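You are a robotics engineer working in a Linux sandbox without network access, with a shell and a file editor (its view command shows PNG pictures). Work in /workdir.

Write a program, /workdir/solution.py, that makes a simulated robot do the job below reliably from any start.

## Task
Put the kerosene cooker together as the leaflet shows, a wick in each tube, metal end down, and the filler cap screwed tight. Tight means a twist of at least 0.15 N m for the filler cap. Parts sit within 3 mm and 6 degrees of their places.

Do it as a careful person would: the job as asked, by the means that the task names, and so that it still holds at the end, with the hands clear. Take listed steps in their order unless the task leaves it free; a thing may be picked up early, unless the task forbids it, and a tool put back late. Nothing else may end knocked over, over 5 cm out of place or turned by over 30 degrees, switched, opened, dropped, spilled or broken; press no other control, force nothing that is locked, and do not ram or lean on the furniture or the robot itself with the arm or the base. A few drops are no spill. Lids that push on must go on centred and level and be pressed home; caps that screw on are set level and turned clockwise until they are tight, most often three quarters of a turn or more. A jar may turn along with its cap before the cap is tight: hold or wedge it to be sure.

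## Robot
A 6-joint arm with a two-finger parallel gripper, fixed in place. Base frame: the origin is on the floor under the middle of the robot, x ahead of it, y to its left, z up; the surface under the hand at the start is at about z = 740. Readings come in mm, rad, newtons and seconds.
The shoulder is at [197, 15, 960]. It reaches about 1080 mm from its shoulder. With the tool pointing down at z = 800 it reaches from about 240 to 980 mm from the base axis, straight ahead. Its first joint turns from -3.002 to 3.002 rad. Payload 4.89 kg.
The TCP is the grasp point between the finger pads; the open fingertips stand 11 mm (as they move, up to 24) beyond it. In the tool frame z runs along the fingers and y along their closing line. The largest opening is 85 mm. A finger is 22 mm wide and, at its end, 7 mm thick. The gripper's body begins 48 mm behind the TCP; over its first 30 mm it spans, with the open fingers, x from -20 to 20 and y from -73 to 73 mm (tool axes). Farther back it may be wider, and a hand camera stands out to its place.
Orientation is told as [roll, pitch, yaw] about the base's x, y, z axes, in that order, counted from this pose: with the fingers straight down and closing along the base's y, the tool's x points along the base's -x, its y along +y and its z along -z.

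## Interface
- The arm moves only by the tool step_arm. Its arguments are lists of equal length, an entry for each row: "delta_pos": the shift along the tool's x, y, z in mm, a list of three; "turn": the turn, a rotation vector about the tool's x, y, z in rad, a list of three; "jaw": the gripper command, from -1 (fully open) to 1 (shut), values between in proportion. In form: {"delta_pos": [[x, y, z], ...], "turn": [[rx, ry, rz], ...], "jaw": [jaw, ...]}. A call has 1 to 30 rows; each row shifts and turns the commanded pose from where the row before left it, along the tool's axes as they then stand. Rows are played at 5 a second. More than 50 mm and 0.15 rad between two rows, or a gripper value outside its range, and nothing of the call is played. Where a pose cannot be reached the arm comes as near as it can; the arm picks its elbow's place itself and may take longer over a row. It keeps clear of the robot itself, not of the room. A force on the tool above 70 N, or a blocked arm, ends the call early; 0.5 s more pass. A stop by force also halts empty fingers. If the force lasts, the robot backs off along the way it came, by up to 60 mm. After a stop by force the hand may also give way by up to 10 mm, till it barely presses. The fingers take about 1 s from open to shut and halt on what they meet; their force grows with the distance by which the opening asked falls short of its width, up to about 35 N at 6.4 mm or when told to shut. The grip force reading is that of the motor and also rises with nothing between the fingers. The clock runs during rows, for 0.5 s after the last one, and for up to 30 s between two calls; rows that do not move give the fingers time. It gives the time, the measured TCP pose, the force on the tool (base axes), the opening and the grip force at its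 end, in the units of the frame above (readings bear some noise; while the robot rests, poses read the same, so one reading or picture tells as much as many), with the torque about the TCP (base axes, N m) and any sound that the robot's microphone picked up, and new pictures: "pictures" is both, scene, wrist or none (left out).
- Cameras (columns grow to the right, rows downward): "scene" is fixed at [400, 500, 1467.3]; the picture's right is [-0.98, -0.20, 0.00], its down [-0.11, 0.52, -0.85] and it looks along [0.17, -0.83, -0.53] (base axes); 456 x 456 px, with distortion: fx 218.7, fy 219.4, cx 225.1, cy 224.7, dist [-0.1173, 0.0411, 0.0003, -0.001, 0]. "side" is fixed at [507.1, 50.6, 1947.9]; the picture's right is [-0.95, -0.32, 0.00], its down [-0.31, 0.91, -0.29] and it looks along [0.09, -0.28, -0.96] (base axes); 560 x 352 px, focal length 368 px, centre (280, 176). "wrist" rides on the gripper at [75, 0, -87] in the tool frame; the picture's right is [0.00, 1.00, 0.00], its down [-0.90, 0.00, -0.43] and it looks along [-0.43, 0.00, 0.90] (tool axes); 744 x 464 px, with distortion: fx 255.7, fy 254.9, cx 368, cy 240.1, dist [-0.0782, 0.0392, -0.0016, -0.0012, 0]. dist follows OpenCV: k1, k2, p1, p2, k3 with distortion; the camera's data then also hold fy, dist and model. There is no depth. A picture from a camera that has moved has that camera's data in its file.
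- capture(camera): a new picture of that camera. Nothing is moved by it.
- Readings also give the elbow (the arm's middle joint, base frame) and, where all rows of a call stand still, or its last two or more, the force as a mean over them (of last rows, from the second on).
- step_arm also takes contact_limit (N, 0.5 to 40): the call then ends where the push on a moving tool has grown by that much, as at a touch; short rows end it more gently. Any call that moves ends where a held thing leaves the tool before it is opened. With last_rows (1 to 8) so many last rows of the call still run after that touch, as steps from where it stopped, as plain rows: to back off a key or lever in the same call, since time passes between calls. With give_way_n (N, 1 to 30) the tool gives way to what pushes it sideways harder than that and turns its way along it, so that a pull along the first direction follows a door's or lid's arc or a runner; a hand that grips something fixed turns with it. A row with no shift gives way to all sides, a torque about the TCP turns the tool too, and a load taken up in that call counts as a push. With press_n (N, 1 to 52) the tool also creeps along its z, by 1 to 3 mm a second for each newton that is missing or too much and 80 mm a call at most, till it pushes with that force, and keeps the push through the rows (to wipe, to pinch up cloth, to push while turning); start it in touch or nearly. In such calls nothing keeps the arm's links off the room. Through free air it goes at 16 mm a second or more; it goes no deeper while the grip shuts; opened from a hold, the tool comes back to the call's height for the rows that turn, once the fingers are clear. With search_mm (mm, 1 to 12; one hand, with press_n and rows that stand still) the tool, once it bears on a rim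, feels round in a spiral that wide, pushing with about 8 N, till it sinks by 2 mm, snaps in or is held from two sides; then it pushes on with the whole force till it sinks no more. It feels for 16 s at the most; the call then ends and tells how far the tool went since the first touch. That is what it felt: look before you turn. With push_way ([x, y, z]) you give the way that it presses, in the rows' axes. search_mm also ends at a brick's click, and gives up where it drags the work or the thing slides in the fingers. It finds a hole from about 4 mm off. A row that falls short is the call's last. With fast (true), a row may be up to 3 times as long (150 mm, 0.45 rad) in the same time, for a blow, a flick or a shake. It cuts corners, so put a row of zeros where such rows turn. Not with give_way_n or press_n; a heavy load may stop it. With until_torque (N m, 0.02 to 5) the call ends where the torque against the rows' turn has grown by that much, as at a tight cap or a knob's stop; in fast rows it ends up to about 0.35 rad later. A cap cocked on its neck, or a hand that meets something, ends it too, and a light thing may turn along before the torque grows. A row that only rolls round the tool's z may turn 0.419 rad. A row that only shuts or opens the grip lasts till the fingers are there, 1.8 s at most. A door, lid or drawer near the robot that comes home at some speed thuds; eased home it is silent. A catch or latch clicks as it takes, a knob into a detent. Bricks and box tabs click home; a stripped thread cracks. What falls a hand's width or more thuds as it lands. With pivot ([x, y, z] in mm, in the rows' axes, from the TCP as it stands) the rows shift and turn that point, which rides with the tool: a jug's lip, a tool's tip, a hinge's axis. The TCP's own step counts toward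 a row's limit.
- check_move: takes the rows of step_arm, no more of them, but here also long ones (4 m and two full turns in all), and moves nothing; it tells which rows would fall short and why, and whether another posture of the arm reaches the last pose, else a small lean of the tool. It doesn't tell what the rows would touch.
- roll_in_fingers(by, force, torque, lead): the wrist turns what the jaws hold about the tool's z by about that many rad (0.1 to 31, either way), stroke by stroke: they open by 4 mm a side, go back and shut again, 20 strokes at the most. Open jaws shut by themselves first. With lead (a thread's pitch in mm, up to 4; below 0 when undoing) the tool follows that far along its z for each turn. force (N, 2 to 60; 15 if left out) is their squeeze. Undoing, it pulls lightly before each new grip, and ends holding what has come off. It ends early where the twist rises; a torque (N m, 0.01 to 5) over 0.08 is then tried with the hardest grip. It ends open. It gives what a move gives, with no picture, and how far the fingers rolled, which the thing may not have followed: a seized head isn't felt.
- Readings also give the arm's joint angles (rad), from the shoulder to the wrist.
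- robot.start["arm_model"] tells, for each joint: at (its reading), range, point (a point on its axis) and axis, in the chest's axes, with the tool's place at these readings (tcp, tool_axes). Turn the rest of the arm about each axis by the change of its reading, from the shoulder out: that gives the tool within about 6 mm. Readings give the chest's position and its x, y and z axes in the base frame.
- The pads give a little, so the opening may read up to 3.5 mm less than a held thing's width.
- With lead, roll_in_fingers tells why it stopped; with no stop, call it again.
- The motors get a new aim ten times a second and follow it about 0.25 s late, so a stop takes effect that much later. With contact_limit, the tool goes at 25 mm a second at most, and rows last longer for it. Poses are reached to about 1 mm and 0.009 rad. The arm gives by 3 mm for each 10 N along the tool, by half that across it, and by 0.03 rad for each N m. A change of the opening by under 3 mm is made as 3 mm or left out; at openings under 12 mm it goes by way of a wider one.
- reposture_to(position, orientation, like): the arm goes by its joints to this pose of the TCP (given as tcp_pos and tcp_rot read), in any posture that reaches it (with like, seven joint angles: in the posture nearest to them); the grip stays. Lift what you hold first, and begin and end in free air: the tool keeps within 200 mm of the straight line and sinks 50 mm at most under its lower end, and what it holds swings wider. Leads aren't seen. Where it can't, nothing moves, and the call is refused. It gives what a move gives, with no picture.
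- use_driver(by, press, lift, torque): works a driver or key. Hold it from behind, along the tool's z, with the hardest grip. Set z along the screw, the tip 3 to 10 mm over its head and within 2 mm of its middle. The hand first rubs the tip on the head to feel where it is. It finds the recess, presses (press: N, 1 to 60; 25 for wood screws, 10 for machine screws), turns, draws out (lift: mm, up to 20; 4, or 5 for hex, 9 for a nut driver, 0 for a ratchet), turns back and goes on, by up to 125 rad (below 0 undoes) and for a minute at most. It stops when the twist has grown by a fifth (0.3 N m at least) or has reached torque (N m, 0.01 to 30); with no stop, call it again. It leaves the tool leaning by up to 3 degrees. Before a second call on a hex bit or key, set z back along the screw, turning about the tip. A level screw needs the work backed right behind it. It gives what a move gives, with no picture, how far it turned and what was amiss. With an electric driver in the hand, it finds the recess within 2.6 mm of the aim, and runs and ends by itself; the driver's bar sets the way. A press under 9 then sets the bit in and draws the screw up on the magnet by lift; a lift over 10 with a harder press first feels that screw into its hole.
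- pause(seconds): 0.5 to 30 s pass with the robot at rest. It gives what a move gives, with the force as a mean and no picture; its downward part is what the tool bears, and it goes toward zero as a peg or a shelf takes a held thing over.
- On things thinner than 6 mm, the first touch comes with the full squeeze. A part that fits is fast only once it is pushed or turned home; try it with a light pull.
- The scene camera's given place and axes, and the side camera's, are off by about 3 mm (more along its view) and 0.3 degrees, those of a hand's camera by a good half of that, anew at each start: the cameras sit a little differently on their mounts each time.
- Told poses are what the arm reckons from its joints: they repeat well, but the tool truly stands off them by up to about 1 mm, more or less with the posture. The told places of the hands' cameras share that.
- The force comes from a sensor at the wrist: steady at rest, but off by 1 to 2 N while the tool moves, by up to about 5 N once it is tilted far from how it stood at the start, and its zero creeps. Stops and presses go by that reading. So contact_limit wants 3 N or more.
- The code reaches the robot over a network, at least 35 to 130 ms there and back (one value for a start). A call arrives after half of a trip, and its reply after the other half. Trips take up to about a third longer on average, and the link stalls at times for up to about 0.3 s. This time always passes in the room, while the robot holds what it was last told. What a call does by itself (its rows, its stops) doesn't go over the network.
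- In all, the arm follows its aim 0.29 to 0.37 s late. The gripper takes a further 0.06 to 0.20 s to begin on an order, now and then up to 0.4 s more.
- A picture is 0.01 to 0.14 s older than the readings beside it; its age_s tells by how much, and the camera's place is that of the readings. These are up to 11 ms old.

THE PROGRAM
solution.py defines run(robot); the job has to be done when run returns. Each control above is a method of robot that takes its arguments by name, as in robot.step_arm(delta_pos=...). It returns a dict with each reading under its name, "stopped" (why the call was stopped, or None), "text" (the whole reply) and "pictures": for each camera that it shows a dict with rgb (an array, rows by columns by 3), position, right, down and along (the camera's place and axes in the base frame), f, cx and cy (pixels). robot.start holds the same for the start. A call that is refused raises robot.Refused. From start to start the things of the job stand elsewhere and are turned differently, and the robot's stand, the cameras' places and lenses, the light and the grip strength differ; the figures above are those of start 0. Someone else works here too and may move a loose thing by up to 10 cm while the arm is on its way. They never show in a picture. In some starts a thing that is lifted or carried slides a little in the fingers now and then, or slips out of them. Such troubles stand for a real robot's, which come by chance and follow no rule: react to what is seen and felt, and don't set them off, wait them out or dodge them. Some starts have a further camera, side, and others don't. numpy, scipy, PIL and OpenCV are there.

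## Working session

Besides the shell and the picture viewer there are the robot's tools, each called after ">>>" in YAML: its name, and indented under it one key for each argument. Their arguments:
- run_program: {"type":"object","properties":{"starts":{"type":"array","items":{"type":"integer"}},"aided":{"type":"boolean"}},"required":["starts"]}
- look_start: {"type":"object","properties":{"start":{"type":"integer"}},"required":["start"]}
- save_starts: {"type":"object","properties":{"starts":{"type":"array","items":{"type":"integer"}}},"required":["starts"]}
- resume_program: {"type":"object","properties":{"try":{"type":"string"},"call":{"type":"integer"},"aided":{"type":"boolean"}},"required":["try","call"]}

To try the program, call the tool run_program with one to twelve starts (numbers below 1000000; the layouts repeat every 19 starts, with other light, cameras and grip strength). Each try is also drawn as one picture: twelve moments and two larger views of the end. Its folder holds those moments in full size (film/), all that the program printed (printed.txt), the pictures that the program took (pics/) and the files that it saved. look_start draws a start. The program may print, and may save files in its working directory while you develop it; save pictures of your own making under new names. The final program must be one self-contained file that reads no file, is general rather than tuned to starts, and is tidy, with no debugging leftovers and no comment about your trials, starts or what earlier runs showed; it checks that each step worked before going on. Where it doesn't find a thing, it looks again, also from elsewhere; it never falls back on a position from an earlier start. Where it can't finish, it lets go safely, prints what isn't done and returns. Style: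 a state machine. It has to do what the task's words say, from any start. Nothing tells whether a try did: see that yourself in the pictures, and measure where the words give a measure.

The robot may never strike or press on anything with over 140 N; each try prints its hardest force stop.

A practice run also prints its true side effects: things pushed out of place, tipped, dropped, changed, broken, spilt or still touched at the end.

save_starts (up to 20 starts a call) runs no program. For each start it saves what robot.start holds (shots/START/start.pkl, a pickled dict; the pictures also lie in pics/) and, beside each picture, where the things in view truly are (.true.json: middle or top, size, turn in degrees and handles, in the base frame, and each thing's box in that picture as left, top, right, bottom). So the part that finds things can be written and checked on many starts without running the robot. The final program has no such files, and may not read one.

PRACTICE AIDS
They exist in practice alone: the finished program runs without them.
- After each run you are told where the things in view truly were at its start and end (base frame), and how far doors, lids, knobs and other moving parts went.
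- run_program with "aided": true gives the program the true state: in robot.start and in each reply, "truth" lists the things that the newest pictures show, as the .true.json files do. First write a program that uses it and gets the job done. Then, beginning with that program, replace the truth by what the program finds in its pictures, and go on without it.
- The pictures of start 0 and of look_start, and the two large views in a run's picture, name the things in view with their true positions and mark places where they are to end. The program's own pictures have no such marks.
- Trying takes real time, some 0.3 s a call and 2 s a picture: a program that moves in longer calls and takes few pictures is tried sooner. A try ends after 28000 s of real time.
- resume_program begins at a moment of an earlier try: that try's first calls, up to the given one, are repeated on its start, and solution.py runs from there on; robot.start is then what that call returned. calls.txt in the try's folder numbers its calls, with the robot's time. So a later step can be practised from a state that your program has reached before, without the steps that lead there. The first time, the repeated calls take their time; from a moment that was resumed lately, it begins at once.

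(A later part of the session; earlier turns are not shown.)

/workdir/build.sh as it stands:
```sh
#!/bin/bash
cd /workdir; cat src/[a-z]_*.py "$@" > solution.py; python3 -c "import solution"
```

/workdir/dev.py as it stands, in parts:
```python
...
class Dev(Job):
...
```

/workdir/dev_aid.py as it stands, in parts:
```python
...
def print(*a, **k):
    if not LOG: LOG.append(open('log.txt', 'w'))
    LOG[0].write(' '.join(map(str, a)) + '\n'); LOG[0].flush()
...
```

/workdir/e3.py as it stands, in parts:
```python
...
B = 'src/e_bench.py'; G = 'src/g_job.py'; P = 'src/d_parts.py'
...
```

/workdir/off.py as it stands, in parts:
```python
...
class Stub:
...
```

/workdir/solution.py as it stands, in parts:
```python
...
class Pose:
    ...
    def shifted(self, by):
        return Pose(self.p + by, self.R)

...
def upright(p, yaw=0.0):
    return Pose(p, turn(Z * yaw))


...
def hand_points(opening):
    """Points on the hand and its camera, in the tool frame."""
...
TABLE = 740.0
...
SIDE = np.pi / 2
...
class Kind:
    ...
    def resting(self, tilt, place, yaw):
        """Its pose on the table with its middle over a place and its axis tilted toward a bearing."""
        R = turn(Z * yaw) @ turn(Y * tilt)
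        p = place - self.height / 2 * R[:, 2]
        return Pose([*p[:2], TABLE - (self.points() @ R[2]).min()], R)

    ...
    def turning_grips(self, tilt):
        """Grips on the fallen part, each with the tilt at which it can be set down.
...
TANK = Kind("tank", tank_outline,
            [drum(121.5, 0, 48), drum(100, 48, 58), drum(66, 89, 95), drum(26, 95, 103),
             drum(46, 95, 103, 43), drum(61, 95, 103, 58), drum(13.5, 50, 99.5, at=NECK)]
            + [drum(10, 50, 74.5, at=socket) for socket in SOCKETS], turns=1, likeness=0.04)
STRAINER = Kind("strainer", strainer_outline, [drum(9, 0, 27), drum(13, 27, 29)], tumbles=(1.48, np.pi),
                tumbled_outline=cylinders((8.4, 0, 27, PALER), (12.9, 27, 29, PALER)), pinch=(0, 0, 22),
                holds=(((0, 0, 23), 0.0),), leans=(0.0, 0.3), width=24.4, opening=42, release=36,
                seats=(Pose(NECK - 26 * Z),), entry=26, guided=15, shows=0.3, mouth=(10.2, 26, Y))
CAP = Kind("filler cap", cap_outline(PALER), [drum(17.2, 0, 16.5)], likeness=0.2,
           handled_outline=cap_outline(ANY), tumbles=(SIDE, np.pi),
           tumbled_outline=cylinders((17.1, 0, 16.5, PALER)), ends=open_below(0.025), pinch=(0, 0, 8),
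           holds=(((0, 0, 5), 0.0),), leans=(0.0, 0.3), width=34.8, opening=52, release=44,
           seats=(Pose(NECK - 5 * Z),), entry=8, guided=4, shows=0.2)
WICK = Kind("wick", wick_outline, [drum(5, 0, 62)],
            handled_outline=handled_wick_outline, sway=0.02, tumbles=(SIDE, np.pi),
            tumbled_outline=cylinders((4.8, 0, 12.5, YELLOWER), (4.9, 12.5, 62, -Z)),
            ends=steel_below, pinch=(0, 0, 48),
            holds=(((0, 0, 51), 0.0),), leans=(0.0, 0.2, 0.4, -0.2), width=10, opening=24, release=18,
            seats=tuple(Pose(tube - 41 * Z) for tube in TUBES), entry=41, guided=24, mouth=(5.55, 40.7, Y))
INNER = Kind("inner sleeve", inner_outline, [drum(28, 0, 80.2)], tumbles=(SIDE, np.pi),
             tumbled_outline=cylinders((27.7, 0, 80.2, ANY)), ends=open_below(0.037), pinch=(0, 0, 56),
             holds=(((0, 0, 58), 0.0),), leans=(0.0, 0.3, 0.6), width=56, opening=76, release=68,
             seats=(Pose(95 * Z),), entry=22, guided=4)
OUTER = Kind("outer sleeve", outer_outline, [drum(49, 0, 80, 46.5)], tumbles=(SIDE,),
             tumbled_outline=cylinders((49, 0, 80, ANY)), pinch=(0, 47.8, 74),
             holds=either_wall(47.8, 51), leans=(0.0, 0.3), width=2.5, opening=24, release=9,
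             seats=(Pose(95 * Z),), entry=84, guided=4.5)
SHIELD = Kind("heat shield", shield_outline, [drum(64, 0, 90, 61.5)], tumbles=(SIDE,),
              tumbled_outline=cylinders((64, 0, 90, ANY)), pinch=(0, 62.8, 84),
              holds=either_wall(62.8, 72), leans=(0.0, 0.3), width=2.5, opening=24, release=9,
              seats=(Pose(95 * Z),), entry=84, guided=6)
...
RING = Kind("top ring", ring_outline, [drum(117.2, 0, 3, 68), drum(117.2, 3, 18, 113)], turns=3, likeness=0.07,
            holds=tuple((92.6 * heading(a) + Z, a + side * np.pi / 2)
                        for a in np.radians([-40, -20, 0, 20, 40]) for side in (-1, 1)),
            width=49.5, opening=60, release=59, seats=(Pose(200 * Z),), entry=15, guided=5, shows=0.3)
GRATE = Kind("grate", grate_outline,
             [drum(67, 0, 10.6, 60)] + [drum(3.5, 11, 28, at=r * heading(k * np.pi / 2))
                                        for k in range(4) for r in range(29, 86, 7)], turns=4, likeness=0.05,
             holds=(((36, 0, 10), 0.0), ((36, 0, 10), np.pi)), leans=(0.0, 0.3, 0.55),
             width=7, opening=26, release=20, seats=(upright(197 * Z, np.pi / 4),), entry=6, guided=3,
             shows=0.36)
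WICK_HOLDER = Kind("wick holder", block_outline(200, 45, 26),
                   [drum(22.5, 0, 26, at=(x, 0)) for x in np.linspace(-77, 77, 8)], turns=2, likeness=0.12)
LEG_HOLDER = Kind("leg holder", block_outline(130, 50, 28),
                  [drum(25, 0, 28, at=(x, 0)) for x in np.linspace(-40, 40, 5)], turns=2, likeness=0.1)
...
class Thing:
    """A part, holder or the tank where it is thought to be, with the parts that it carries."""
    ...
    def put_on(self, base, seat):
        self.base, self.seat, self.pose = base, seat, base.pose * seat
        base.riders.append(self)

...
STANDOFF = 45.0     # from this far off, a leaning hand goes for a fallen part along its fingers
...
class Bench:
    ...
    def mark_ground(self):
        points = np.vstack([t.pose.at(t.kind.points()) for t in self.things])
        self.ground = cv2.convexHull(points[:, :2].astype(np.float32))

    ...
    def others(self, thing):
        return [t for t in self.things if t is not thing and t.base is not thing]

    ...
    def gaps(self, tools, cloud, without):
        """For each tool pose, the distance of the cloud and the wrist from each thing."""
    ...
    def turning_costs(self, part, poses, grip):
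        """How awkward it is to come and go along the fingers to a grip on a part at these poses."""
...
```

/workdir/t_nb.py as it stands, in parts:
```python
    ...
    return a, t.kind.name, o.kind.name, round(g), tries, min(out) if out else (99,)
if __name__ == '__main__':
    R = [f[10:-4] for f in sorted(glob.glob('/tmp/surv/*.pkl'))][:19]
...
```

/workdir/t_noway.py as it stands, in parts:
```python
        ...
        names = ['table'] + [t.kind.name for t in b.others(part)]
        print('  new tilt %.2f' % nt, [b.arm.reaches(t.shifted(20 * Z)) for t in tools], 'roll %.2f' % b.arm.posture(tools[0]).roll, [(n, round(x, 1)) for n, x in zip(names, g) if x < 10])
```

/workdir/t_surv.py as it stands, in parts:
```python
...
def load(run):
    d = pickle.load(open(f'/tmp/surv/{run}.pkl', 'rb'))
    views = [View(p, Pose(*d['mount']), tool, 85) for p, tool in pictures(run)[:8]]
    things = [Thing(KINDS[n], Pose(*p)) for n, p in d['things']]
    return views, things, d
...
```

```bash
cd /workdir && sed -n '175,350p' src/d_parts.py; sed -n '1,28p' src/b_arm.py; cat off.py
```

```text
    guided: float = 0.0         # from this height down, it can only slide home
    shows: float = 0.45         # the least quality of a fit to it in its seat
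    mouth: tuple = ()           # radius, height and tint of the hole's rim that it then covers

    @property
    def height(self):
        return max(d[3] for d in self.drums)

    @property
    def radius(self):
        return max(np.linalg.norm(d[0]) + d[1] for d in self.drums)

    @property
    def oblong(self):
        return self.turns == 2

    def resting(self, tilt, place, yaw):
        """Its pose on the table with its middle over a place and its axis tilted toward a bearing."""
        R = turn(Z * yaw) @ turn(Y * tilt)
        p = place - self.height / 2 * R[:, 2]
        return Pose([*p[:2], TABLE - (self.points() @ R[2]).min()], R)

    def grips(self):
        """Pairs of lean and tool pose in the part's frame."""
        for tips, yaw in self.holds:
            for lean in self.leans:
                axes = pointing(yaw, lean)
                yield lean, Pose(tips - axes[:, 2] * tip_reach(self.width), axes)

    def turning_grips(self, tilt):
        """Grips on the fallen part, each with the tilt at which it can be set down.

        The tool leans one way to take it and the other way to set it down, which gives it
        a quarter turn. The grips that leave its tilt as it is only move it to a better place.
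        """
        flipped, pinch = tilt > 2.5, np.array(self.pinch, float)
        if flipped:
            pinch[2] = self.height - pinch[2]
        turned = self.tumbles[0] if flipped else 0.0
        ways = [(turned, pointing(yaw, lean)) for yaw, lean in ((0, 0.62 - SIDE), (0, 0.78 - SIDE), (np.pi, 0.62))]
        if not pinch[1]:
            sways = (0,) if flipped or self.width < 20 else (0, -0.3, 0.3)
            ways += [(tilt, turn(X * sway) @ pointing(yaw, lean))
                     for sway, lean, yaw in product(sways, (0, -0.35, 0.35), (0, np.pi))]
        for new_tilt, axes in ways:
            rests = [self.resting(t, np.zeros(3), 0.0) for t in (tilt, new_tilt)]
            axes = rests[0].R.T @ axes
            tips = (pinch if flipped or new_tilt < tilt else self.height / 2 * Z) + 9 * axes[:, 2]
            for rest in rests:
                lowest = rest.at(tips)[2] - np.abs(rest.R[2] @ axes) @ (11, self.width / 2 + 12, 0)
                tips = tips + max(TABLE + 1.5 - lowest, 0) * rest.R[2]
            yield Pose(tips - axes[:, 2] * tip_reach(self.width), axes), new_tilt

    def points(self):
        """Points on its surface."""
        return np.vstack([np.append(at, z) + radius * heading(np.linspace(0, 6.28, int(radius / 3) + 4))
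                          for at, radius, bottom, top, _ in self.drums
                          for z in np.linspace(bottom, top, int((top - bottom) / 25) + 2)])


def either_wall(radius, z):
    return tuple(((0, side * radius, z), 0.0) for side in (-1, 1))


TANK = Kind("tank", tank_outline,
            [drum(121.5, 0, 48), drum(100, 48, 58), drum(66, 89, 95), drum(26, 95, 103),
             drum(46, 95, 103, 43), drum(61, 95, 103, 58), drum(13.5, 50, 99.5, at=NECK)]
            + [drum(10, 50, 74.5, at=socket) for socket in SOCKETS], turns=1, likeness=0.04)
STRAINER = Kind("strainer", strainer_outline, [drum(9, 0, 27), drum(13, 27, 29)], tumbles=(1.48, np.pi),
                tumbled_outline=cylinders((8.4, 0, 27, PALER), (12.9, 27, 29, PALER)), pinch=(0, 0, 22),
                holds=(((0, 0, 23), 0.0),), leans=(0.0, 0.3), width=24.4, opening=42, release=36,
                seats=(Pose(NECK - 26 * Z),), entry=26, guided=15, shows=0.3, mouth=(10.2, 26, Y))
CAP = Kind("filler cap", cap_outline(PALER), [drum(17.2, 0, 16.5)], likeness=0.2,
           handled_outline=cap_outline(ANY), tumbles=(SIDE, np.pi),
           tumbled_outline=cylinders((17.1, 0, 16.5, PALER)), ends=open_below(0.025), pinch=(0, 0, 8),
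           holds=(((0, 0, 5), 0.0),), leans=(0.0, 0.3), width=34.8, opening=52, release=44,
           seats=(Pose(NECK - 5 * Z),), entry=8, guided=4, shows=0.2)
WICK = Kind("wick", wick_outline, [drum(5, 0, 62)],
            handled_outline=handled_wick_outline, sway=0.02, tumbles=(SIDE, np.pi),
            tumbled_outline=cylinders((4.8, 0, 12.5, YELLOWER), (4.9, 12.5, 62, -Z)),
            ends=steel_below, pinch=(0, 0, 48),
            holds=(((0, 0, 51), 0.0),), leans=(0.0, 0.2, 0.4, -0.2), width=10, opening=24, release=18,
            seats=tuple(Pose(tube - 41 * Z) for tube in TUBES), entry=41, guided=24, mouth=(5.55, 40.7, Y))
INNER = Kind("inner sleeve", inner_outline, [drum(28, 0, 80.2)], tumbles=(SIDE, np.pi),
             tumbled_outline=cylinders((27.7, 0, 80.2, ANY)), ends=open_below(0.037), pinch=(0, 0, 56),
             holds=(((0, 0, 58), 0.0),), leans=(0.0, 0.3, 0.6), width=56, opening=76, release=68,
             seats=(Pose(95 * Z),), entry=22, guided=4)
OUTER = Kind("outer sleeve", outer_outline, [drum(49, 0, 80, 46.5)], tumbles=(SIDE,),
             tumbled_outline=cylinders((49, 0, 80, ANY)), pinch=(0, 47.8, 74),
             holds=either_wall(47.8, 51), leans=(0.0, 0.3), width=2.5, opening=24, release=9,
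             seats=(Pose(95 * Z),), entry=84, guided=4.5)
SHIELD = Kind("heat shield", shield_outline, [drum(64, 0, 90, 61.5)], tumbles=(SIDE,),
              tumbled_outline=cylinders((64, 0, 90, ANY)), pinch=(0, 62.8, 84),
              holds=either_wall(62.8, 72), leans=(0.0, 0.3), width=2.5, opening=24, release=9,
              seats=(Pose(95 * Z),), entry=84, guided=6)
LEG = Kind("leg", leg_outline, [drum(6.5, 0, 142), drum(11.7, 18, 19.5), drum(4, 142, 150), drum(1.5, 150, 155.5)],
           sway=0.02, tumbles=(1.61,), pinch=(0, 0, 84),
           tumbled_outline=cylinders((6.5, 0, 18, ANY), (11.8, 18, 21, LIGHTER), (6.5, 21, 142, LIGHTER),
                                     (4, 142, 150, ANY)),
           holds=(((0, 0, 108), 0.0),), leans=(0.0, 0.25, 0.5, 0.75), width=13, opening=30, release=24,
           seats=tuple(Pose(socket - 18 * Z) for socket in SOCKETS), entry=18, guided=9,
           shows=0.28, mouth=(6.9, 18, X))
RING = Kind("top ring", ring_outline, [drum(117.2, 0, 3, 68), drum(117.2, 3, 18, 113)], turns=3, likeness=0.07,
            holds=tuple((92.6 * heading(a) + Z, a + side * np.pi / 2)
                        for a in np.radians([-40, -20, 0, 20, 40]) for side in (-1, 1)),
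            width=49.5, opening=60, release=59, seats=(Pose(200 * Z),), entry=15, guided=5, shows=0.3)
GRATE = Kind("grate", grate_outline,
             [drum(67, 0, 10.6, 60)] + [drum(3.5, 11, 28, at=r * heading(k * np.pi / 2))
                                        for k in range(4) for r in range(29, 86, 7)], turns=4, likeness=0.05,
             holds=(((36, 0, 10), 0.0), ((36, 0, 10), np.pi)), leans=(0.0, 0.3, 0.55),
             width=7, opening=26, release=20, seats=(upright(197 * Z, np.pi / 4),), entry=6, guided=3,
             shows=0.36)
WICK_HOLDER = Kind("wick holder", block_outline(200, 45, 26),
                   [drum(22.5, 0, 26, at=(x, 0)) for x in np.linspace(-77, 77, 8)], turns=2, likeness=0.12)
LEG_HOLDER = Kind("leg holder", block_outline(130, 50, 28),
                  [drum(25, 0, 28, at=(x, 0)) for x in np.linspace(-40, 40, 5)], turns=2, likeness=0.1)
STORES = {WICK_HOLDER: (WICK, [Pose((34 * (k - 2.5), 0, 6)) for k in range(6)]),
          LEG_HOLDER: (LEG, [Pose((45 * (k - 1), 0, 10)) for k in range(3)])}
PLAINEST_FIRST = [TANK, RING, WICK_HOLDER, LEG_HOLDER, SHIELD, GRATE, OUTER, INNER, CAP, STRAINER]
LEAFLET_ORDER = [STRAINER, CAP] + [WICK] * 6 + [INNER, OUTER, SHIELD] + [LEG] * 3 + [RING, GRATE]


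class Thing:
    """A part, holder or the tank where it is thought to be, with the parts that it carries."""

    def __init__(self, kind, pose=None):
        self.kind, self.pose = kind, pose or Pose()
        self.base, self.seat, self.riders = None, None, []
        self.handled = False

    def place(self, pose):
        self.pose = pose
        for rider in self.riders:
            rider.pose = pose * rider.seat

    def put_on(self, base, seat):
        self.base, self.seat, self.pose = base, seat, base.pose * seat
        base.riders.append(self)

    def take_off(self):
        if self.base:
            self.base.riders.remove(self)
        self.base = self.seat = None

    @property
    def middle(self):
        return self.pose.at(self.kind.height / 2 * Z)

    @property
    def tilts(self):
        """The tilts at which it may rest: only a fall from the hand can turn it on its head."""
        return [0.0] + [tilt for tilt in self.kind.tumbles if tilt < np.pi or self.handled]

    @property
    def perched(self):
        """Whether it is up off the table, on other parts or in the hand, and not in a seat or holder."""
        return not self.base and self.pose.at(self.kind.points())[:, 2].min() > TABLE + 20

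    def edges(self, pose, eye):
        """Rows of (point, along, outward, tint), in its own frame, of the edges that show at a pose."""
        members = [(self.kind, Pose())] + [(rider.kind, rider.seat) for rider in self.riders]
        eye, pieces = pose.local(eye), []
        for kind, seat in members:
            sketch = Sketch(seat.local(eye))
            special = kind.tumbled_outline if pose.tumbled else self.handled and kind.handled_outline
            (special or kind.outline)(sketch)
            rows = np.concatenate(sketch.pieces)
            rows[:, :3] = rows[:, :3] @ seat.R.T
            rows[:, 0] += seat.p
            pieces.append(rows)
        rows = np.concatenate(pieces)
        for kind, seat in members:
            rows = rows[~in_drums(seat.local(eye), seat.local(rows[:, 0]), kind.drums)]
        return rows


# ---------------------------------------------------------------- arm and hand

FULL_OPENING = 85.0
CAMERA_IN_TOOL = np.array([75.0, 0.0, -87.0])
POSITION_STEP, ANGLE_STEP = 1.0, 0.009
STILL = (np.zeros(3), np.zeros(3))

# The distance from shoulder to wrist, the angles of the first and last joint, points on the wrist.
Posture = namedtuple("Posture", "span first roll wrist")


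def tip_reach(opening):
    """How far the fingertips stand beyond the TCP."""
    return 24.2 - 13.2 * (max(opening - 10, 0) / 75) ** 2.2


def hand_boxes(opening):
    """The fingers, their links, the palm and the body as boxes in the tool frame."""
    half, tip = opening / 2, tip_reach(opening)
    right = [((-11, half, tip - 14), (11, half + 8, tip)),
             ((-11, half, tip - 38), (11, half + 13, tip - 14)),
             ((-15, half, tip - 58), (15, half + 31, tip - 38)),
             ((-20, half, -85), (20, max(half + 31, 62), tip - 58))]
    left = [((a[0], -b[1], a[2]), (b[0], -a[1], b[2])) for a, b in right]
    palm = [((-20, -42, -66), (20, 42, -49)), ((-38, -45, -200), (38, 45, -66))]
    return [(np.array(a, float), np.array(b, float)) for a, b in right + left + palm]


# offline replay of Job's vision methods on run-013+ records (needs ./build.sh dev.py)
import sys, glob; sys.path.insert(0, '/workdir')
from solution import *
import solution
solution.note = lambda *a: None
class Stub:
    start = pickle.load(open('/workdir/shots/0/start.pkl', 'rb'))
def records(run):
    R = pickle.load(open(f'/workdir/runs/{run}/records.pkl', 'rb'))
    files = [f for f in sorted(glob.glob(f'/workdir/runs/{run}/pics/*_wrist.png'), key=lambda f: int(f.split('/')[-1].split('_')[0])) if not f.endswith('/000_wrist.png')]
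    for r, f in zip(R, files): r['file'] = f; r['run'] = run
    return R
def runs(*pre): return [p.split('/')[-1] for k in pre for p in sorted(glob.glob(f'/workdir/runs/{k}*')) if os.path.exists(p + '/records.pkl')]
def at(r):
    """A job in the record's state (table error taken out) and the record's view."""
    j = Dev(Stub()); j.restore(r['state']); j.spy.truth = r['truth']; dz = TABLE - r['state']['table']
    j.log = lambda *a, **k: j.logged.append((a, k)); j.logged = []
    j.arm.pose = j.arm.aim = Pose(*r['tool']); j.arm.width = r['width']
    j.mount = j.mount.shifted(-dz * np.array([0, -0.43, 0.9]))
    for t in j.bench.things:
        if not t.base:
            U, _, V = np.linalg.svd(t.pose.R); t.place(Pose([*t.pose.p[:2], TABLE if t.pose.tilt < .3 and t.pose.p[2] < 750 else t.pose.p[2] + dz], U @ V))
    if j.held:
        j.held = j.held.shifted(j.arm.pose.R.T @ Z * dz); j.part.pose = j.arm.pose * j.held
    pic = dict(r['pic'], rgb=cv2.imread(r['file'])[..., ::-1].copy())
    return j, View(pic, j.mount, j.arm.pose, r['width'])
def err(j, thing, pose=None):
    pose = pose or thing.pose; t = j.nearest(thing, pose)
    return None if t is None else np.array(t['centre']) - pose.at(TRUE_H.get(thing.kind, thing.kind.height) / 2 * Z)
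TRUE_H = {INNER: 84, CAP: 17, GRATE: 29}
def draw(view, items, scale=2, box=None, gain=1.3):
    im = (255 * (view.rgb[..., ::-1] / 255) ** (1 / gain)).astype(np.uint8); im = cv2.resize(im, None, fx=scale, fy=scale, interpolation=cv2.INTER_CUBIC)
    for thing, pose, blockers in items:
        e = Edges(view, thing, pose, blockers)
        if len(e.uv):
            off, w = e.search(1.5)
            for uv, o, k in zip(e.uv, off, w):
                cv2.circle(im, tuple(((uv + .5) * scale).astype(int)), 1, (0, 255, 0) if k > .5 and abs(o) < .9 else (255, 0, 255), -1)
    if box: im = im[max(int(box[1] * scale), 0):int(box[3] * scale), max(int(box[0] * scale), 0):int(box[2] * scale)]
    return im
def sheet(ims, cols, out='/tmp/a.png'):
    h = max(i.shape[0] for i in ims); w = max(i.shape[1] for i in ims)
    ims = [cv2.copyMakeBorder(i, 0, h - i.shape[0], 0, w - i.shape[1], 0) for i in ims]
    while len(ims) % cols: ims.append(np.zeros_like(ims[0]))
    cv2.imwrite(out, np.vstack([np.hstack(ims[i:i + cols]) for i in range(0, len(ims), cols)]))
def first_aims(*pre):
    for run in runs(*pre):
        R = records(run)
        for p, r in zip(R, R[1:]):
            if r['by'] == 'aim' and (p['state']['held'] is None or p['by'] == 'look_from'): yield r
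```

```bash
cd /workdir && for d in runs/03[0-7]_*; do s=$(grep -h "slipped out" $d/printed.txt | sed 's/Setback: the //; s/ slipped out.//' | tr '\n' ','); [ -n "$s" ] && echo "$(basename $d) $s"; done; echo; for d in runs/02[178]_* runs/03[34]_*; do s=$(grep -h "slipped out" $d/log.txt | sed -E 's/.*!! the //; s/ slipped out.*//' | tr '\n' ','); [ -n "$s" ] && echo "$(basename $d) $s"; done; sed -n '190,216p' runs/037_start248/calls.txt | tr '\n' ';'
```

```text
031_start216 top ring,grate,
033_start229 wick,
034_start231 inner sleeve,
035_start233 grate,
035_start234 leg,
035_start235 inner sleeve,
035_start236 inner sleeve,inner sleeve,heat shield,top ring,
035_start237 leg,
037_start248 inner sleeve,inner sleeve,
037_start250 top ring,
037_start254 wick,inner sleeve,

027_start154 outer sleeve,grate,
028_start162 inner sleeve,grate,
028_start163 top ring,
028_start164 heat shield,
033_start229 wick,
034_start231 inner sleeve,
190 442.7 s step_arm;191 447.0 s step_arm;192 450.8 s step_arm;193 450.8 s capture;194 453.1 s step_arm;195 454.1 s step_arm;196 455.2 s step_arm;197 455.2 s capture;198 460.1 s step_arm;199 460.1 s capture;200 461.4 s step_arm;201 462.9 s step_arm;202 462.9 s capture;203 467.9 s step_arm;204 472.6 s step_arm;205 472.6 s capture;206 473.7 s step_arm;207 474.7 s step_arm;208 475.8 s step_arm;209 478.6 s step_arm;210 480.2 s step_arm;211 481.7 s step_arm;212 483.4 s step_arm;213 485.5 s step_arm;214 489.3 s step_arm;215 493.8 s step_arm;216 493.8 s capture;
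```

```bash
cd /workdir && cp solution.py /tmp/final_v10.py && ./build.sh dev.py && cat > t_248.py <<'EOF'
from off import *
Stub.start = pickle.load(open(glob.glob('/workdir/shots/1/start.pkl')[0], 'rb'))
def bench(x, y, b):
    j = Dev(Stub()); B = j.bench
    U = lambda k, x, y, d: Thing(k, upright(np.array([x, y, TABLE]), np.radians(d)))
    B.tank = U(TANK, 683, -399, 46)
    B.things = [B.tank, U(OUTER, 397, -411, 0), U(SHIELD, 312, -556, 0), U(GRATE, 441, -735, -70), U(RING, 934, -99, 36), U(WICK_HOLDER, 571, -166, -135), U(LEG_HOLDER, 803, 44, -139)]
    for k in (STRAINER, CAP, WICK):
        for s in k.seats:
            t = Thing(k); t.put_on(B.tank, s); B.things.append(t)
    part = Thing(INNER, INNER.resting(SIDE, np.array([x, y, 0.]), np.radians(b))); B.things.append(part); B.mark_ground()
    return j, B, part
if __name__ == '__main__':
  for x, y, bb in ((494, -484, 30), (482, -492, 27)):
    j, b, part = bench(x, y, bb); hand = hand_points(part.kind.opening); print(j.arm.hub)
    for grip, nt in part.kind.turning_grips(part.pose.tilt):
        tools = [part.pose * grip * Pose(-back * Z) for back in (0, STANDOFF)]
        g = b.gaps(tools + [tools[1].shifted(r * Z) for r in (40, 90)], hand, part).min(0)
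        names = ['table'] + [t.kind.name for t in b.others(part)]
        print('  new tilt %.2f' % nt, tools[1].p, tools[0].R[:, 2], 'cost %.0f' % b.turning_costs(part, [part.pose], grip)[0], [(n, round(float(x), 1)) for n, x in zip(names, g) if x < 15])
EOF
python3 t_248.py
```

```text
[ 60.   -0.1 960.1]
  new tilt 0.00 [ 547.  -453.4  800.4] [-0.7 -0.4 -0.6] cost inf [('tank', -6.4), ('wick', 12.4), ('wick', 0.6), ('wick', 0.9), ('wick', -2.7), ('wick', 7.8)]
  new tilt 0.00 [ 542.1 -456.3  807.2] [-0.6 -0.4 -0.7] cost inf [('tank', -4.5), ('wick', 5.9), ('wick', 11.8)]
  new tilt 0.00 [ 535.8 -459.9  813.3] [-0.5 -0.3 -0.8] cost inf [('tank', -12.4), ('wick', 0.5), ('wick', 0.9), ('wick', 9.9)]
  new tilt 1.57 [ 494.  -484.   823.7] [ 0.  0. -1.] cost 302 [('outer sleeve', 3.1)]
  new tilt 1.57 [ 494.  -484.   823.7] [ 0.  0. -1.] cost 302 [('outer sleeve', 3.1)]
  new tilt 1.57 [ 510.5 -474.5  820.3] [-0.3 -0.2 -0.9] cost 58 [('outer sleeve', 13.2)]
  new tilt 1.57 [ 477.5 -493.5  820.3] [ 0.3  0.2 -0.9] cost inf [('outer sleeve', -1.1)]
  new tilt 1.57 [ 477.5 -493.5  820.3] [ 0.3  0.2 -0.9] cost inf [('outer sleeve', -1.1), ('heat shield', 0.6)]
  new tilt 1.57 [ 510.5 -474.5  820.3] [-0.3 -0.2 -0.9] cost 247 [('tank', 6.5), ('outer sleeve', 13.2)]
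  new tilt 1.57 [ 485.8 -469.7  821.2] [ 0.1 -0.3 -1. ] cost inf [('outer sleeve', -1.2)]
  new tilt 1.57 [ 485.8 -469.7  821.2] [ 0.1 -0.3 -1. ] cost inf [('outer sleeve', -1.2)]
  new tilt 1.57 [ 502.8 -461.1  818. ] [-0.2 -0.4 -0.9] cost 198 [('outer sleeve', 6.4)]
  new tilt 1.57 [ 469.7 -480.2  818. ] [ 0.4 -0.1 -0.9] cost inf [('outer sleeve', -1.1)]
  new tilt 1.57 [ 469.7 -480.2  818. ] [ 0.4 -0.1 -0.9] cost inf [('outer sleeve', -1.1), ('heat shield', 0.6)]
  new tilt 1.57 [ 502.8 -461.1  818. ] [-0.2 -0.4 -0.9] cost 460 [('tank', 4.0), ('outer sleeve', 6.4)]
  new tilt 1.57 [ 502.2 -498.3  821.2] [-0.1  0.3 -1. ] cost 33 []
  new tilt 1.57 [ 502.2 -498.3  821.2] [-0.1  0.3 -1. ] cost 33 []
  new tilt 1.57 [ 518.3 -487.8  818. ] [-0.4  0.1 -0.9] cost 13 []
  new tilt 1.57 [ 485.2 -506.9  818. ] [ 0.2  0.4 -0.9] cost 133 [('outer sleeve', 9.0)]
  new tilt 1.57 [ 485.2 -506.9  818. ] [ 0.2  0.4 -0.9] cost 347 [('outer sleeve', 9.0), ('heat shield', 5.5)]
  new tilt 1.57 [ 518.3 -487.8  818. ] [-0.4  0.1 -0.9] cost inf [('tank', -5.6)]
[ 60.   -0.1 960.1]
  new tilt 0.00 [ 536.6 -464.2  800.4] [-0.7 -0.4 -0.6] cost inf [('tank', -4.7), ('wick', 2.1), ('wick', -0.1), ('wick', -1.4), ('wick', 14.0)]
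  new tilt 0.00 [ 531.4 -466.8  807.2] [-0.6 -0.3 -0.7] cost 318 [('tank', 2.9)]
  new tilt 0.00 [ 525.  -470.1  813.3] [-0.5 -0.3 -0.8] cost inf [('tank', -12.4), ('wick', 4.7), ('wick', 0.7), ('wick', -1.0)]
  new tilt 1.57 [ 482.  -492.   823.7] [ 0.  0. -1.] cost inf [('outer sleeve', -0.9)]
  new tilt 1.57 [ 482.  -492.   823.7] [ 0.  0. -1.] cost inf [('outer sleeve', -0.9)]
  new tilt 1.57 [ 499.  -483.3  820.3] [-0.3 -0.2 -0.9] cost 192 [('outer sleeve', 6.6)]
  new tilt 1.57 [ 465.  -500.7  820.3] [ 0.3  0.2 -0.9] cost inf [('outer sleeve', -0.9)]
  new tilt 1.57 [ 465.  -500.7  820.3] [ 0.3  0.2 -0.9] cost inf [('outer sleeve', -0.9), ('heat shield', 0.3)]
  new tilt 1.57 [ 499.  -483.3  820.3] [-0.3 -0.2 -0.9] cost inf [('tank', 0.3), ('outer sleeve', 6.6)]
  new tilt 1.57 [ 474.5 -477.3  821.2] [ 0.1 -0.3 -1. ] cost inf [('outer sleeve', -1.0)]
  new tilt 1.57 [ 474.5 -477.3  821.2] [ 0.1 -0.3 -1. ] cost inf [('outer sleeve', -1.0)]
  new tilt 1.57 [ 492.  -469.6  818. ] [-0.2 -0.4 -0.9] cost inf [('outer sleeve', -1.2)]
  new tilt 1.57 [ 458.  -486.9  818. ] [ 0.4 -0.1 -0.9] cost inf [('outer sleeve', -1.1)]
  new tilt 1.57 [ 458.  -486.9  818. ] [ 0.4 -0.1 -0.9] cost inf [('outer sleeve', -1.1), ('heat shield', -0.9)]
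  new tilt 1.57 [ 492.  -469.6  818. ] [-0.2 -0.4 -0.9] cost inf [('tank', 8.1), ('outer sleeve', -1.2)]
  new tilt 1.57 [ 489.5 -506.7  821.2] [-0.1  0.3 -1. ] cost 94 [('outer sleeve', 11.1)]
  new tilt 1.57 [ 489.5 -506.7  821.2] [-0.1  0.3 -1. ] cost 95 [('outer sleeve', 11.1)]
  new tilt 1.57 [ 506.  -497.1  818. ] [-0.4  0.1 -0.9] cost 15 []
  new tilt 1.57 [ 472.  -514.4  818. ] [ 0.2  0.4 -0.9] cost 224 [('outer sleeve', 5.5)]
  new tilt 1.57 [ 472.  -514.4  818. ] [ 0.2  0.4 -0.9] cost inf [('outer sleeve', 5.5), ('heat shield', -1.0)]
  new tilt 1.57 [ 506.  -497.1  818. ] [-0.4  0.1 -0.9] cost inf [('tank', -4.9)]
```

```bash
cd /workdir && cat t_sl.py | head -30; for r in 028_start162 034_start231; do n=$(grep -n "inner sleeve slipped" runs/$r/log.txt | head -1 | cut -d: -f1); sed -n "$((n-7)),$((n+6))p" runs/$r/log.txt | cut -c1-210; echo; done; for d in runs/02[178]_* runs/03[34]_*; do awk -v d=$(basename $d) '/choose inner/{f=1} f&&/ shut /{g=$0; sub(/.* w /,"",g)} f&&/ hold /{s=$0; sub(/.* d /,"",s); sub(/\|.*/,"",s); print d, g, s; f=0}' $d/log.txt; done | cut -c1-110
```

```text
import glob, re, sys
import numpy as np
for f in sorted(sum((glob.glob(f'runs/{k}*/log.txt') for k in sys.argv[1:]), [])):
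    L = open(f).read().split('\n'); name = None; first = False; out = []; g = None
    for l in L:
        m = re.search(r'choose (.*) cost', l)
        if m: name = m.group(1)
        if ' shut ' in l and g is None: g = l.split(' g ')[1].split()[0]
        if ' carry ' in l: first = True
        if 'in hand' in l and first:
            first = False
            d = np.array(re.search(r' d \[(.*?)\]', l).group(1).split(), float)
            t = re.search(r'true-fit \[(.*?)\]', l); tz = float(t.group(1).split()[2]) if t else 0
            r = np.array(re.search(r' r \[(.*?)\]', l).group(1).split(), float)
            if abs(d[0]) > 2.6 or abs(d[2] - tz) > 3.2 or np.abs(r).max() > 2: out.append(f'{name[:5]}({d[0]:.0f},{d[2]-tz:.0f},r{np.abs(r).max():.0f})')
        if 'left the tool' in l: out.append('OUT:' + name[:5])
    if g: print(f[5:-8], g, ' '.join(out))
 229  537.5 choose inner sleeve cost 0.02 lean 0.0 roll -0.06
 232  545.8 locate q 1.00 n 70 sx 0.1 d [-0.7  0.3 -0. ] r [ 0.  0. -0.] | true-fit [-1.5  1.1  1.9] tilt 0 (0.0) z [740.0, 824.0]
 235  551.0 down p [ 638.8 -551.4  817.4] F [0.4 0.  0.9] w 75.6 g 0.1 err [ 0.3  0.7 -0.3]
 236  553.1 shut p [ 638.8 -551.4  817.6] F [ 0.1 -0.1  0.8] w 55.4 g 24.0
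 237  554.6 carry cost 0.0 roll 0.01
   ! call 238 step_arm stopped in row 9: the held thing left the tool; the commanded pose is now the measured one
   ! sound 238 thud
 238  557.3 !! the inner sleeve slipped out p [ 690.  -487.1 1007.9] F [0.  0.  0.6] w 6.8 g 1.1
 245  571.9 found leads likeness [0.1 0.1 0.1 0. ] tilts [90.  0. 90.  0.]
 254  604.6 inspect q 0.32 n 326 sx 0.1 d [ 3.4  6.  -0. ] r [-0.   0.   0.1] | true-fit [-509.6  -39.4    0. ] tilt 90 (90.0) z [737.0, 799.0]
 263  634.6 inspect q 0.14 n 360 sx 0.2 d [ 19.5 -16.6  80.2] r [   0. -180.    0.] | true-fit [-518.   -40.9  -12.1] tilt 90 (180.0) z [737.0, 799.0]
 273  668.8 inspect q 0.13 n 363 sx 0.2 d [ 51.8 -25.6  -0. ] r [ 0. -0. 91.] | true-fit [-191.8   -9.8    0. ] tilt 90 (90.0) z [737.0, 799.0]
 289  696.5 found leads likeness [0.1 0.1 0.1 0.1 0. ] tilts [ 90.   0.  90.   0. 180.]
 298  736.4 inspect q 0.47 n 385 sx 0.1 d [-80.    4.9  -0. ] r [ -0.    0.  178.3] | true-fit [-0.3  1.7 -0. ] tilt 90 (90.0) z [737.0, 799.0]

 214  541.6 tank q 0.61 n 553 sx 0.1 d [ 0.1 -0.1 -0. ] r [ 0.   0.  -0.1] | true-fit [-0.6 -1.4 -0.5] tilt 0 (0.0) z [740.0, 843.0]
 214  541.6 check q 0.79 n 52 sx 0.8 d [ 0.1 -0.6  0.3] r [ 0.   0.3 -0. ] | true-fit [-0.3 -1.  -0.3] tilt 0 (0.3) z [795.0, 857.0]
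 214  541.6 choose inner sleeve cost 0.04 lean 0.0 roll 0.03
 217  550.2 locate q 0.99 n 70 sx 0.1 d [ 0.2 -0.1 -0. ] r [ 0.  0. -0.] | true-fit [-0.7 -2.   1.9] tilt 0 (0.0) z [740.0, 824.0]
 219  554.5 down p [ 610.2 -419.   818.3] F [0.0, 0.8, 0.4] w 76.0 g 0.1 err [ 0.5 -0.   0.6]
 220  556.3 shut p [ 610.1 -419.1  818.4] F [0.2, 0.5, 0.5] w 55.7 g 28.3
   ! call 221 step_arm stopped in row 4: the held thing left the tool; the commanded pose is now the measured one
 221  558.5 !! the inner sleeve slipped out p [ 611.  -419.4  847.5] F [-0.3, 2.1, 9.0] w 0.0 g 18.3
 231  587.7 inspect q 0.94 n 210 sx 0.1 d [ 2.3 -0.  -0. ] r [ 0.  0. -0.] | true-fit [-0.9 -2.   1.9] tilt 0 (0.0) z [740.0, 824.0]
 231  587.7 found inner sleeve at [ 611.9 -419.   740. ]
 231  587.7 choose inner sleeve cost 0.04 lean 0.0 roll 0.03
 234  598.9 locate q 1.00 n 70 sx 0.1 d [-0. -0. -0.] r [ 0.  0. -0.] | true-fit [-0.9 -2.   1.9] tilt 0 (0.0) z [740.0, 824.0]
 237  604.4 down p [ 611.8 -419.2  817.9] F [0.1, 0.7, 1.0] w 76.0 g 0.1 err [-0.1 -0.2  0.2]
 238  606.2 shut p [ 611.8 -419.2  818. ] F [0.2, 0.6, 0.7] w 54.7 g 28.9
```

```bash
cd /workdir && python3 t_sl.py 014 015 021 027 028 033 034 | awk 'NF>2' | cut -c1-200; for s in 035_start235 035_start236 037_start254; do echo $s; grep -c . runs/$s/calls.txt; cat runs/$s/printed.txt; done
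```

```text
014_start19 37.4 heat (1,7,r1)
014_start21 39.6 wick(3,0,r1)
014_start30 25.4 wick(-6,-1,r1)
014_start37 24.3 strai(-3,-4,r0) fille(-0,4,r1) wick(-8,2,r1) OUT:heat  OUT:heat  OUT:heat  leg(-3,-0,r1)
015_start46 26.7 wick(3,0,r1) wick(-11,-1,r1)
015_start47 21.8 wick(6,-0,r0)
015_start51 42.0 wick(3,-0,r1) wick(3,-0,r0)
015_start53 29.1 OUT:fille
015_start54 33.6 OUT:inner OUT:outer heat (0,8,r1)
021_start100 27.8 wick(3,0,r1)
021_start102 23.6 wick(4,0,r1) wick(4,0,r1) leg(3,-0,r2)
021_start103 27.5 wick(3,-0,r1) wick(9,0,r0) wick(3,-0,r0) wick(3,0,r0) heat (1,6,r0)
021_start105 27.2 wick(2,0,r2)
021_start106 23.6 heat (3,0,r0)
021_start107 34.7 wick(-1,0,r2)
027_start150 39.7 wick(1,-0,r2)
027_start151 31.9 leg(-3,-0,r1)
027_start153 38.3 wick(5,-1,r0)
027_start154 37.4 wick(-1,-0,r2) wick(-1,0,r3) OUT:outer heat (0,6,r1) OUT:grate
027_start155 29.7 wick(3,0,r0) heat (-1,8,r1) leg(6,15,r1) leg(0,22,r2)
028_start155 29.4 leg(2,15,r0)
028_start161 33.3 heat (0,7,r1)
028_start162 24.4 OUT:inner OUT:grate grate(-0,5,r1)
028_start163 34.4 OUT:top r
028_start164 39.6 OUT:heat 
028_start165 29.3 outer(1,3,r1)
033_start228 34.0 wick(5,-0,r0)
033_start229 39.9 OUT:wick
034_start216 30.3 wick(4,-0,r1)
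034_start229 39.8 wick(3,0,r2) wick(3,-1,r1)
034_start231 28.6 wick(4,0,r1) wick(4,-0,r1) OUT:inner outer(0,10,r0) heat (1,8,r1)
035_start235
417
Setback: the inner sleeve slipped out.
Setback: the inner sleeve has fallen over.
The cooker is put together and its filler cap is tight.
035_start236
546
Setback: the inner sleeve slipped out.
Setback: the inner sleeve slipped out.
Setback: the inner sleeve has fallen over.
Setback: the inner sleeve has fallen over.
Setback: the heat shield slipped out.
Setback: the top ring is hard to reach.
Setback: the top ring slipped out.
The cooker is put together and its filler cap is tight.
037_start254
431
Setback: the strainer did not go in.
Setback: the wick slipped out.
Setback: the inner sleeve slipped out.
The cooker is put together and its filler cap is tight.
```

```bash
cd /workdir; cp /tmp/final_v10.py final_v10.txt; cat t_plan.py | head -40; cat ed.py; grep -n "blocked" src/*.py; sed -n '/def feel(/,/def feel_round/p' src/b_arm.py; sed -n '/def back_off/,/def seated/p;/def tick_off/,/def screw/p' src/g_job.py
```

```text
from off import *
import time
LAY = pickle.load(open('/workdir/layouts.pkl', 'rb'))
def bench_of(s, shift=(0, 0)):
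    j = Dev(Stub()); b = j.bench
    for t in LAY[s]:
        if t['name'] in NAMES:
            k = NAMES[t['name']]
            th = Thing(k, upright([*t['centre'][:2], t['foot_top_z'][0]], np.radians(t['yaw'] - (0 if k is WICK_HOLDER else 90)))); b.things.append(th)
            if k is TANK: b.tank = th; th.place(th.pose.shifted([*shift, 0]))
    b.mark_ground(); return j
def build_to(j, kind):
    b = j.bench
    for k in LEAFLET_ORDER:
        if k is kind: break
        L = b.loose(k)
        if not L: continue
        n = sum(r.kind is k for r in b.tank.riders)
        L[0].take_off(); L[0].put_on(b.tank, k.seats[n])
if __name__ == '__main__':
  for s in range(19):
    line = f'{s:2d}'
    for kind in (RING, GRATE):
        j = bench_of(s); b = j.bench; build_to(j, kind)
        if not b.loose(kind): line += f' | {kind.name} ?'; continue
        part = b.loose(kind)[0]
        cost, pose, grip = b.choose_grip(part, kind.seats[0])
        line += f' | {kind.name} dist {apart(part.pose.p, j.arm.hub):.0f} cost {cost:.0f}'
        if pose is not None:
            tool = pose * grip; w = np.array(j.arm.posture(tool)[2])
            line += ' wrist %.0f' % min((from_drums(t.pose.local(w), t.kind.drums).min() for t in b.others(part)))
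    print(line, '| tank', apart(b.tank.pose.p, j.arm.hub).round())
def sub(f,a,b,n=1):
    f='/workdir/'+f; s=open(f).read(); assert s.count(a)>=1,(f,a)
    if n==1: assert s.count(a)==1,(f,a,s.count(a))
    open(f,'w').write(s.replace(a,b))
def between(f,a,b,new):
    f='/workdir/'+f; s=open(f).read(); i=s.index(a); k=s.index(b,i+1) if b else len(s)
    open(f,'w').write(s[:i]+new+s[k:])
src/e_bench.py:25:        self.blocked = []       # tool poses from which the work on the present part came to nothing
src/e_bench.py:45:        """Whether the hand was blocked at about this place, turned about this way."""
src/e_bench.py:47:                   for pose in self.blocked)
src/g_job.py:429:        self.part, self.setbacks, self.bench.blocked = None, 0, []
src/g_job.py:465:        bench.blocked.append(spot)
    def feel(self, shift, limit=4.0, step=4.0):
        """Moves by a shift in base axes until something pushes back; True if it did."""
        return not self.move(self.aim.shifted(shift), step=step, rest=0, contact_limit=limit)

    def feel_round(self):
    def back_off(self):
        goal = self.stood_off(self.arm.aim)
        self.arm.move(goal if self.turning else self.bench.way_up(self.arm.aim, goal.p[2])[0], step=20, rest=2)

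    def seated(self, views):
    def tick_off(self):
        if self.part.kind is CAP and not self.tight:
            return self.screw
        self.to_do.pop(0)
        self.part, self.setbacks, self.bench.blocked = None, 0, []
        return self.choose

    def screw(self):
```

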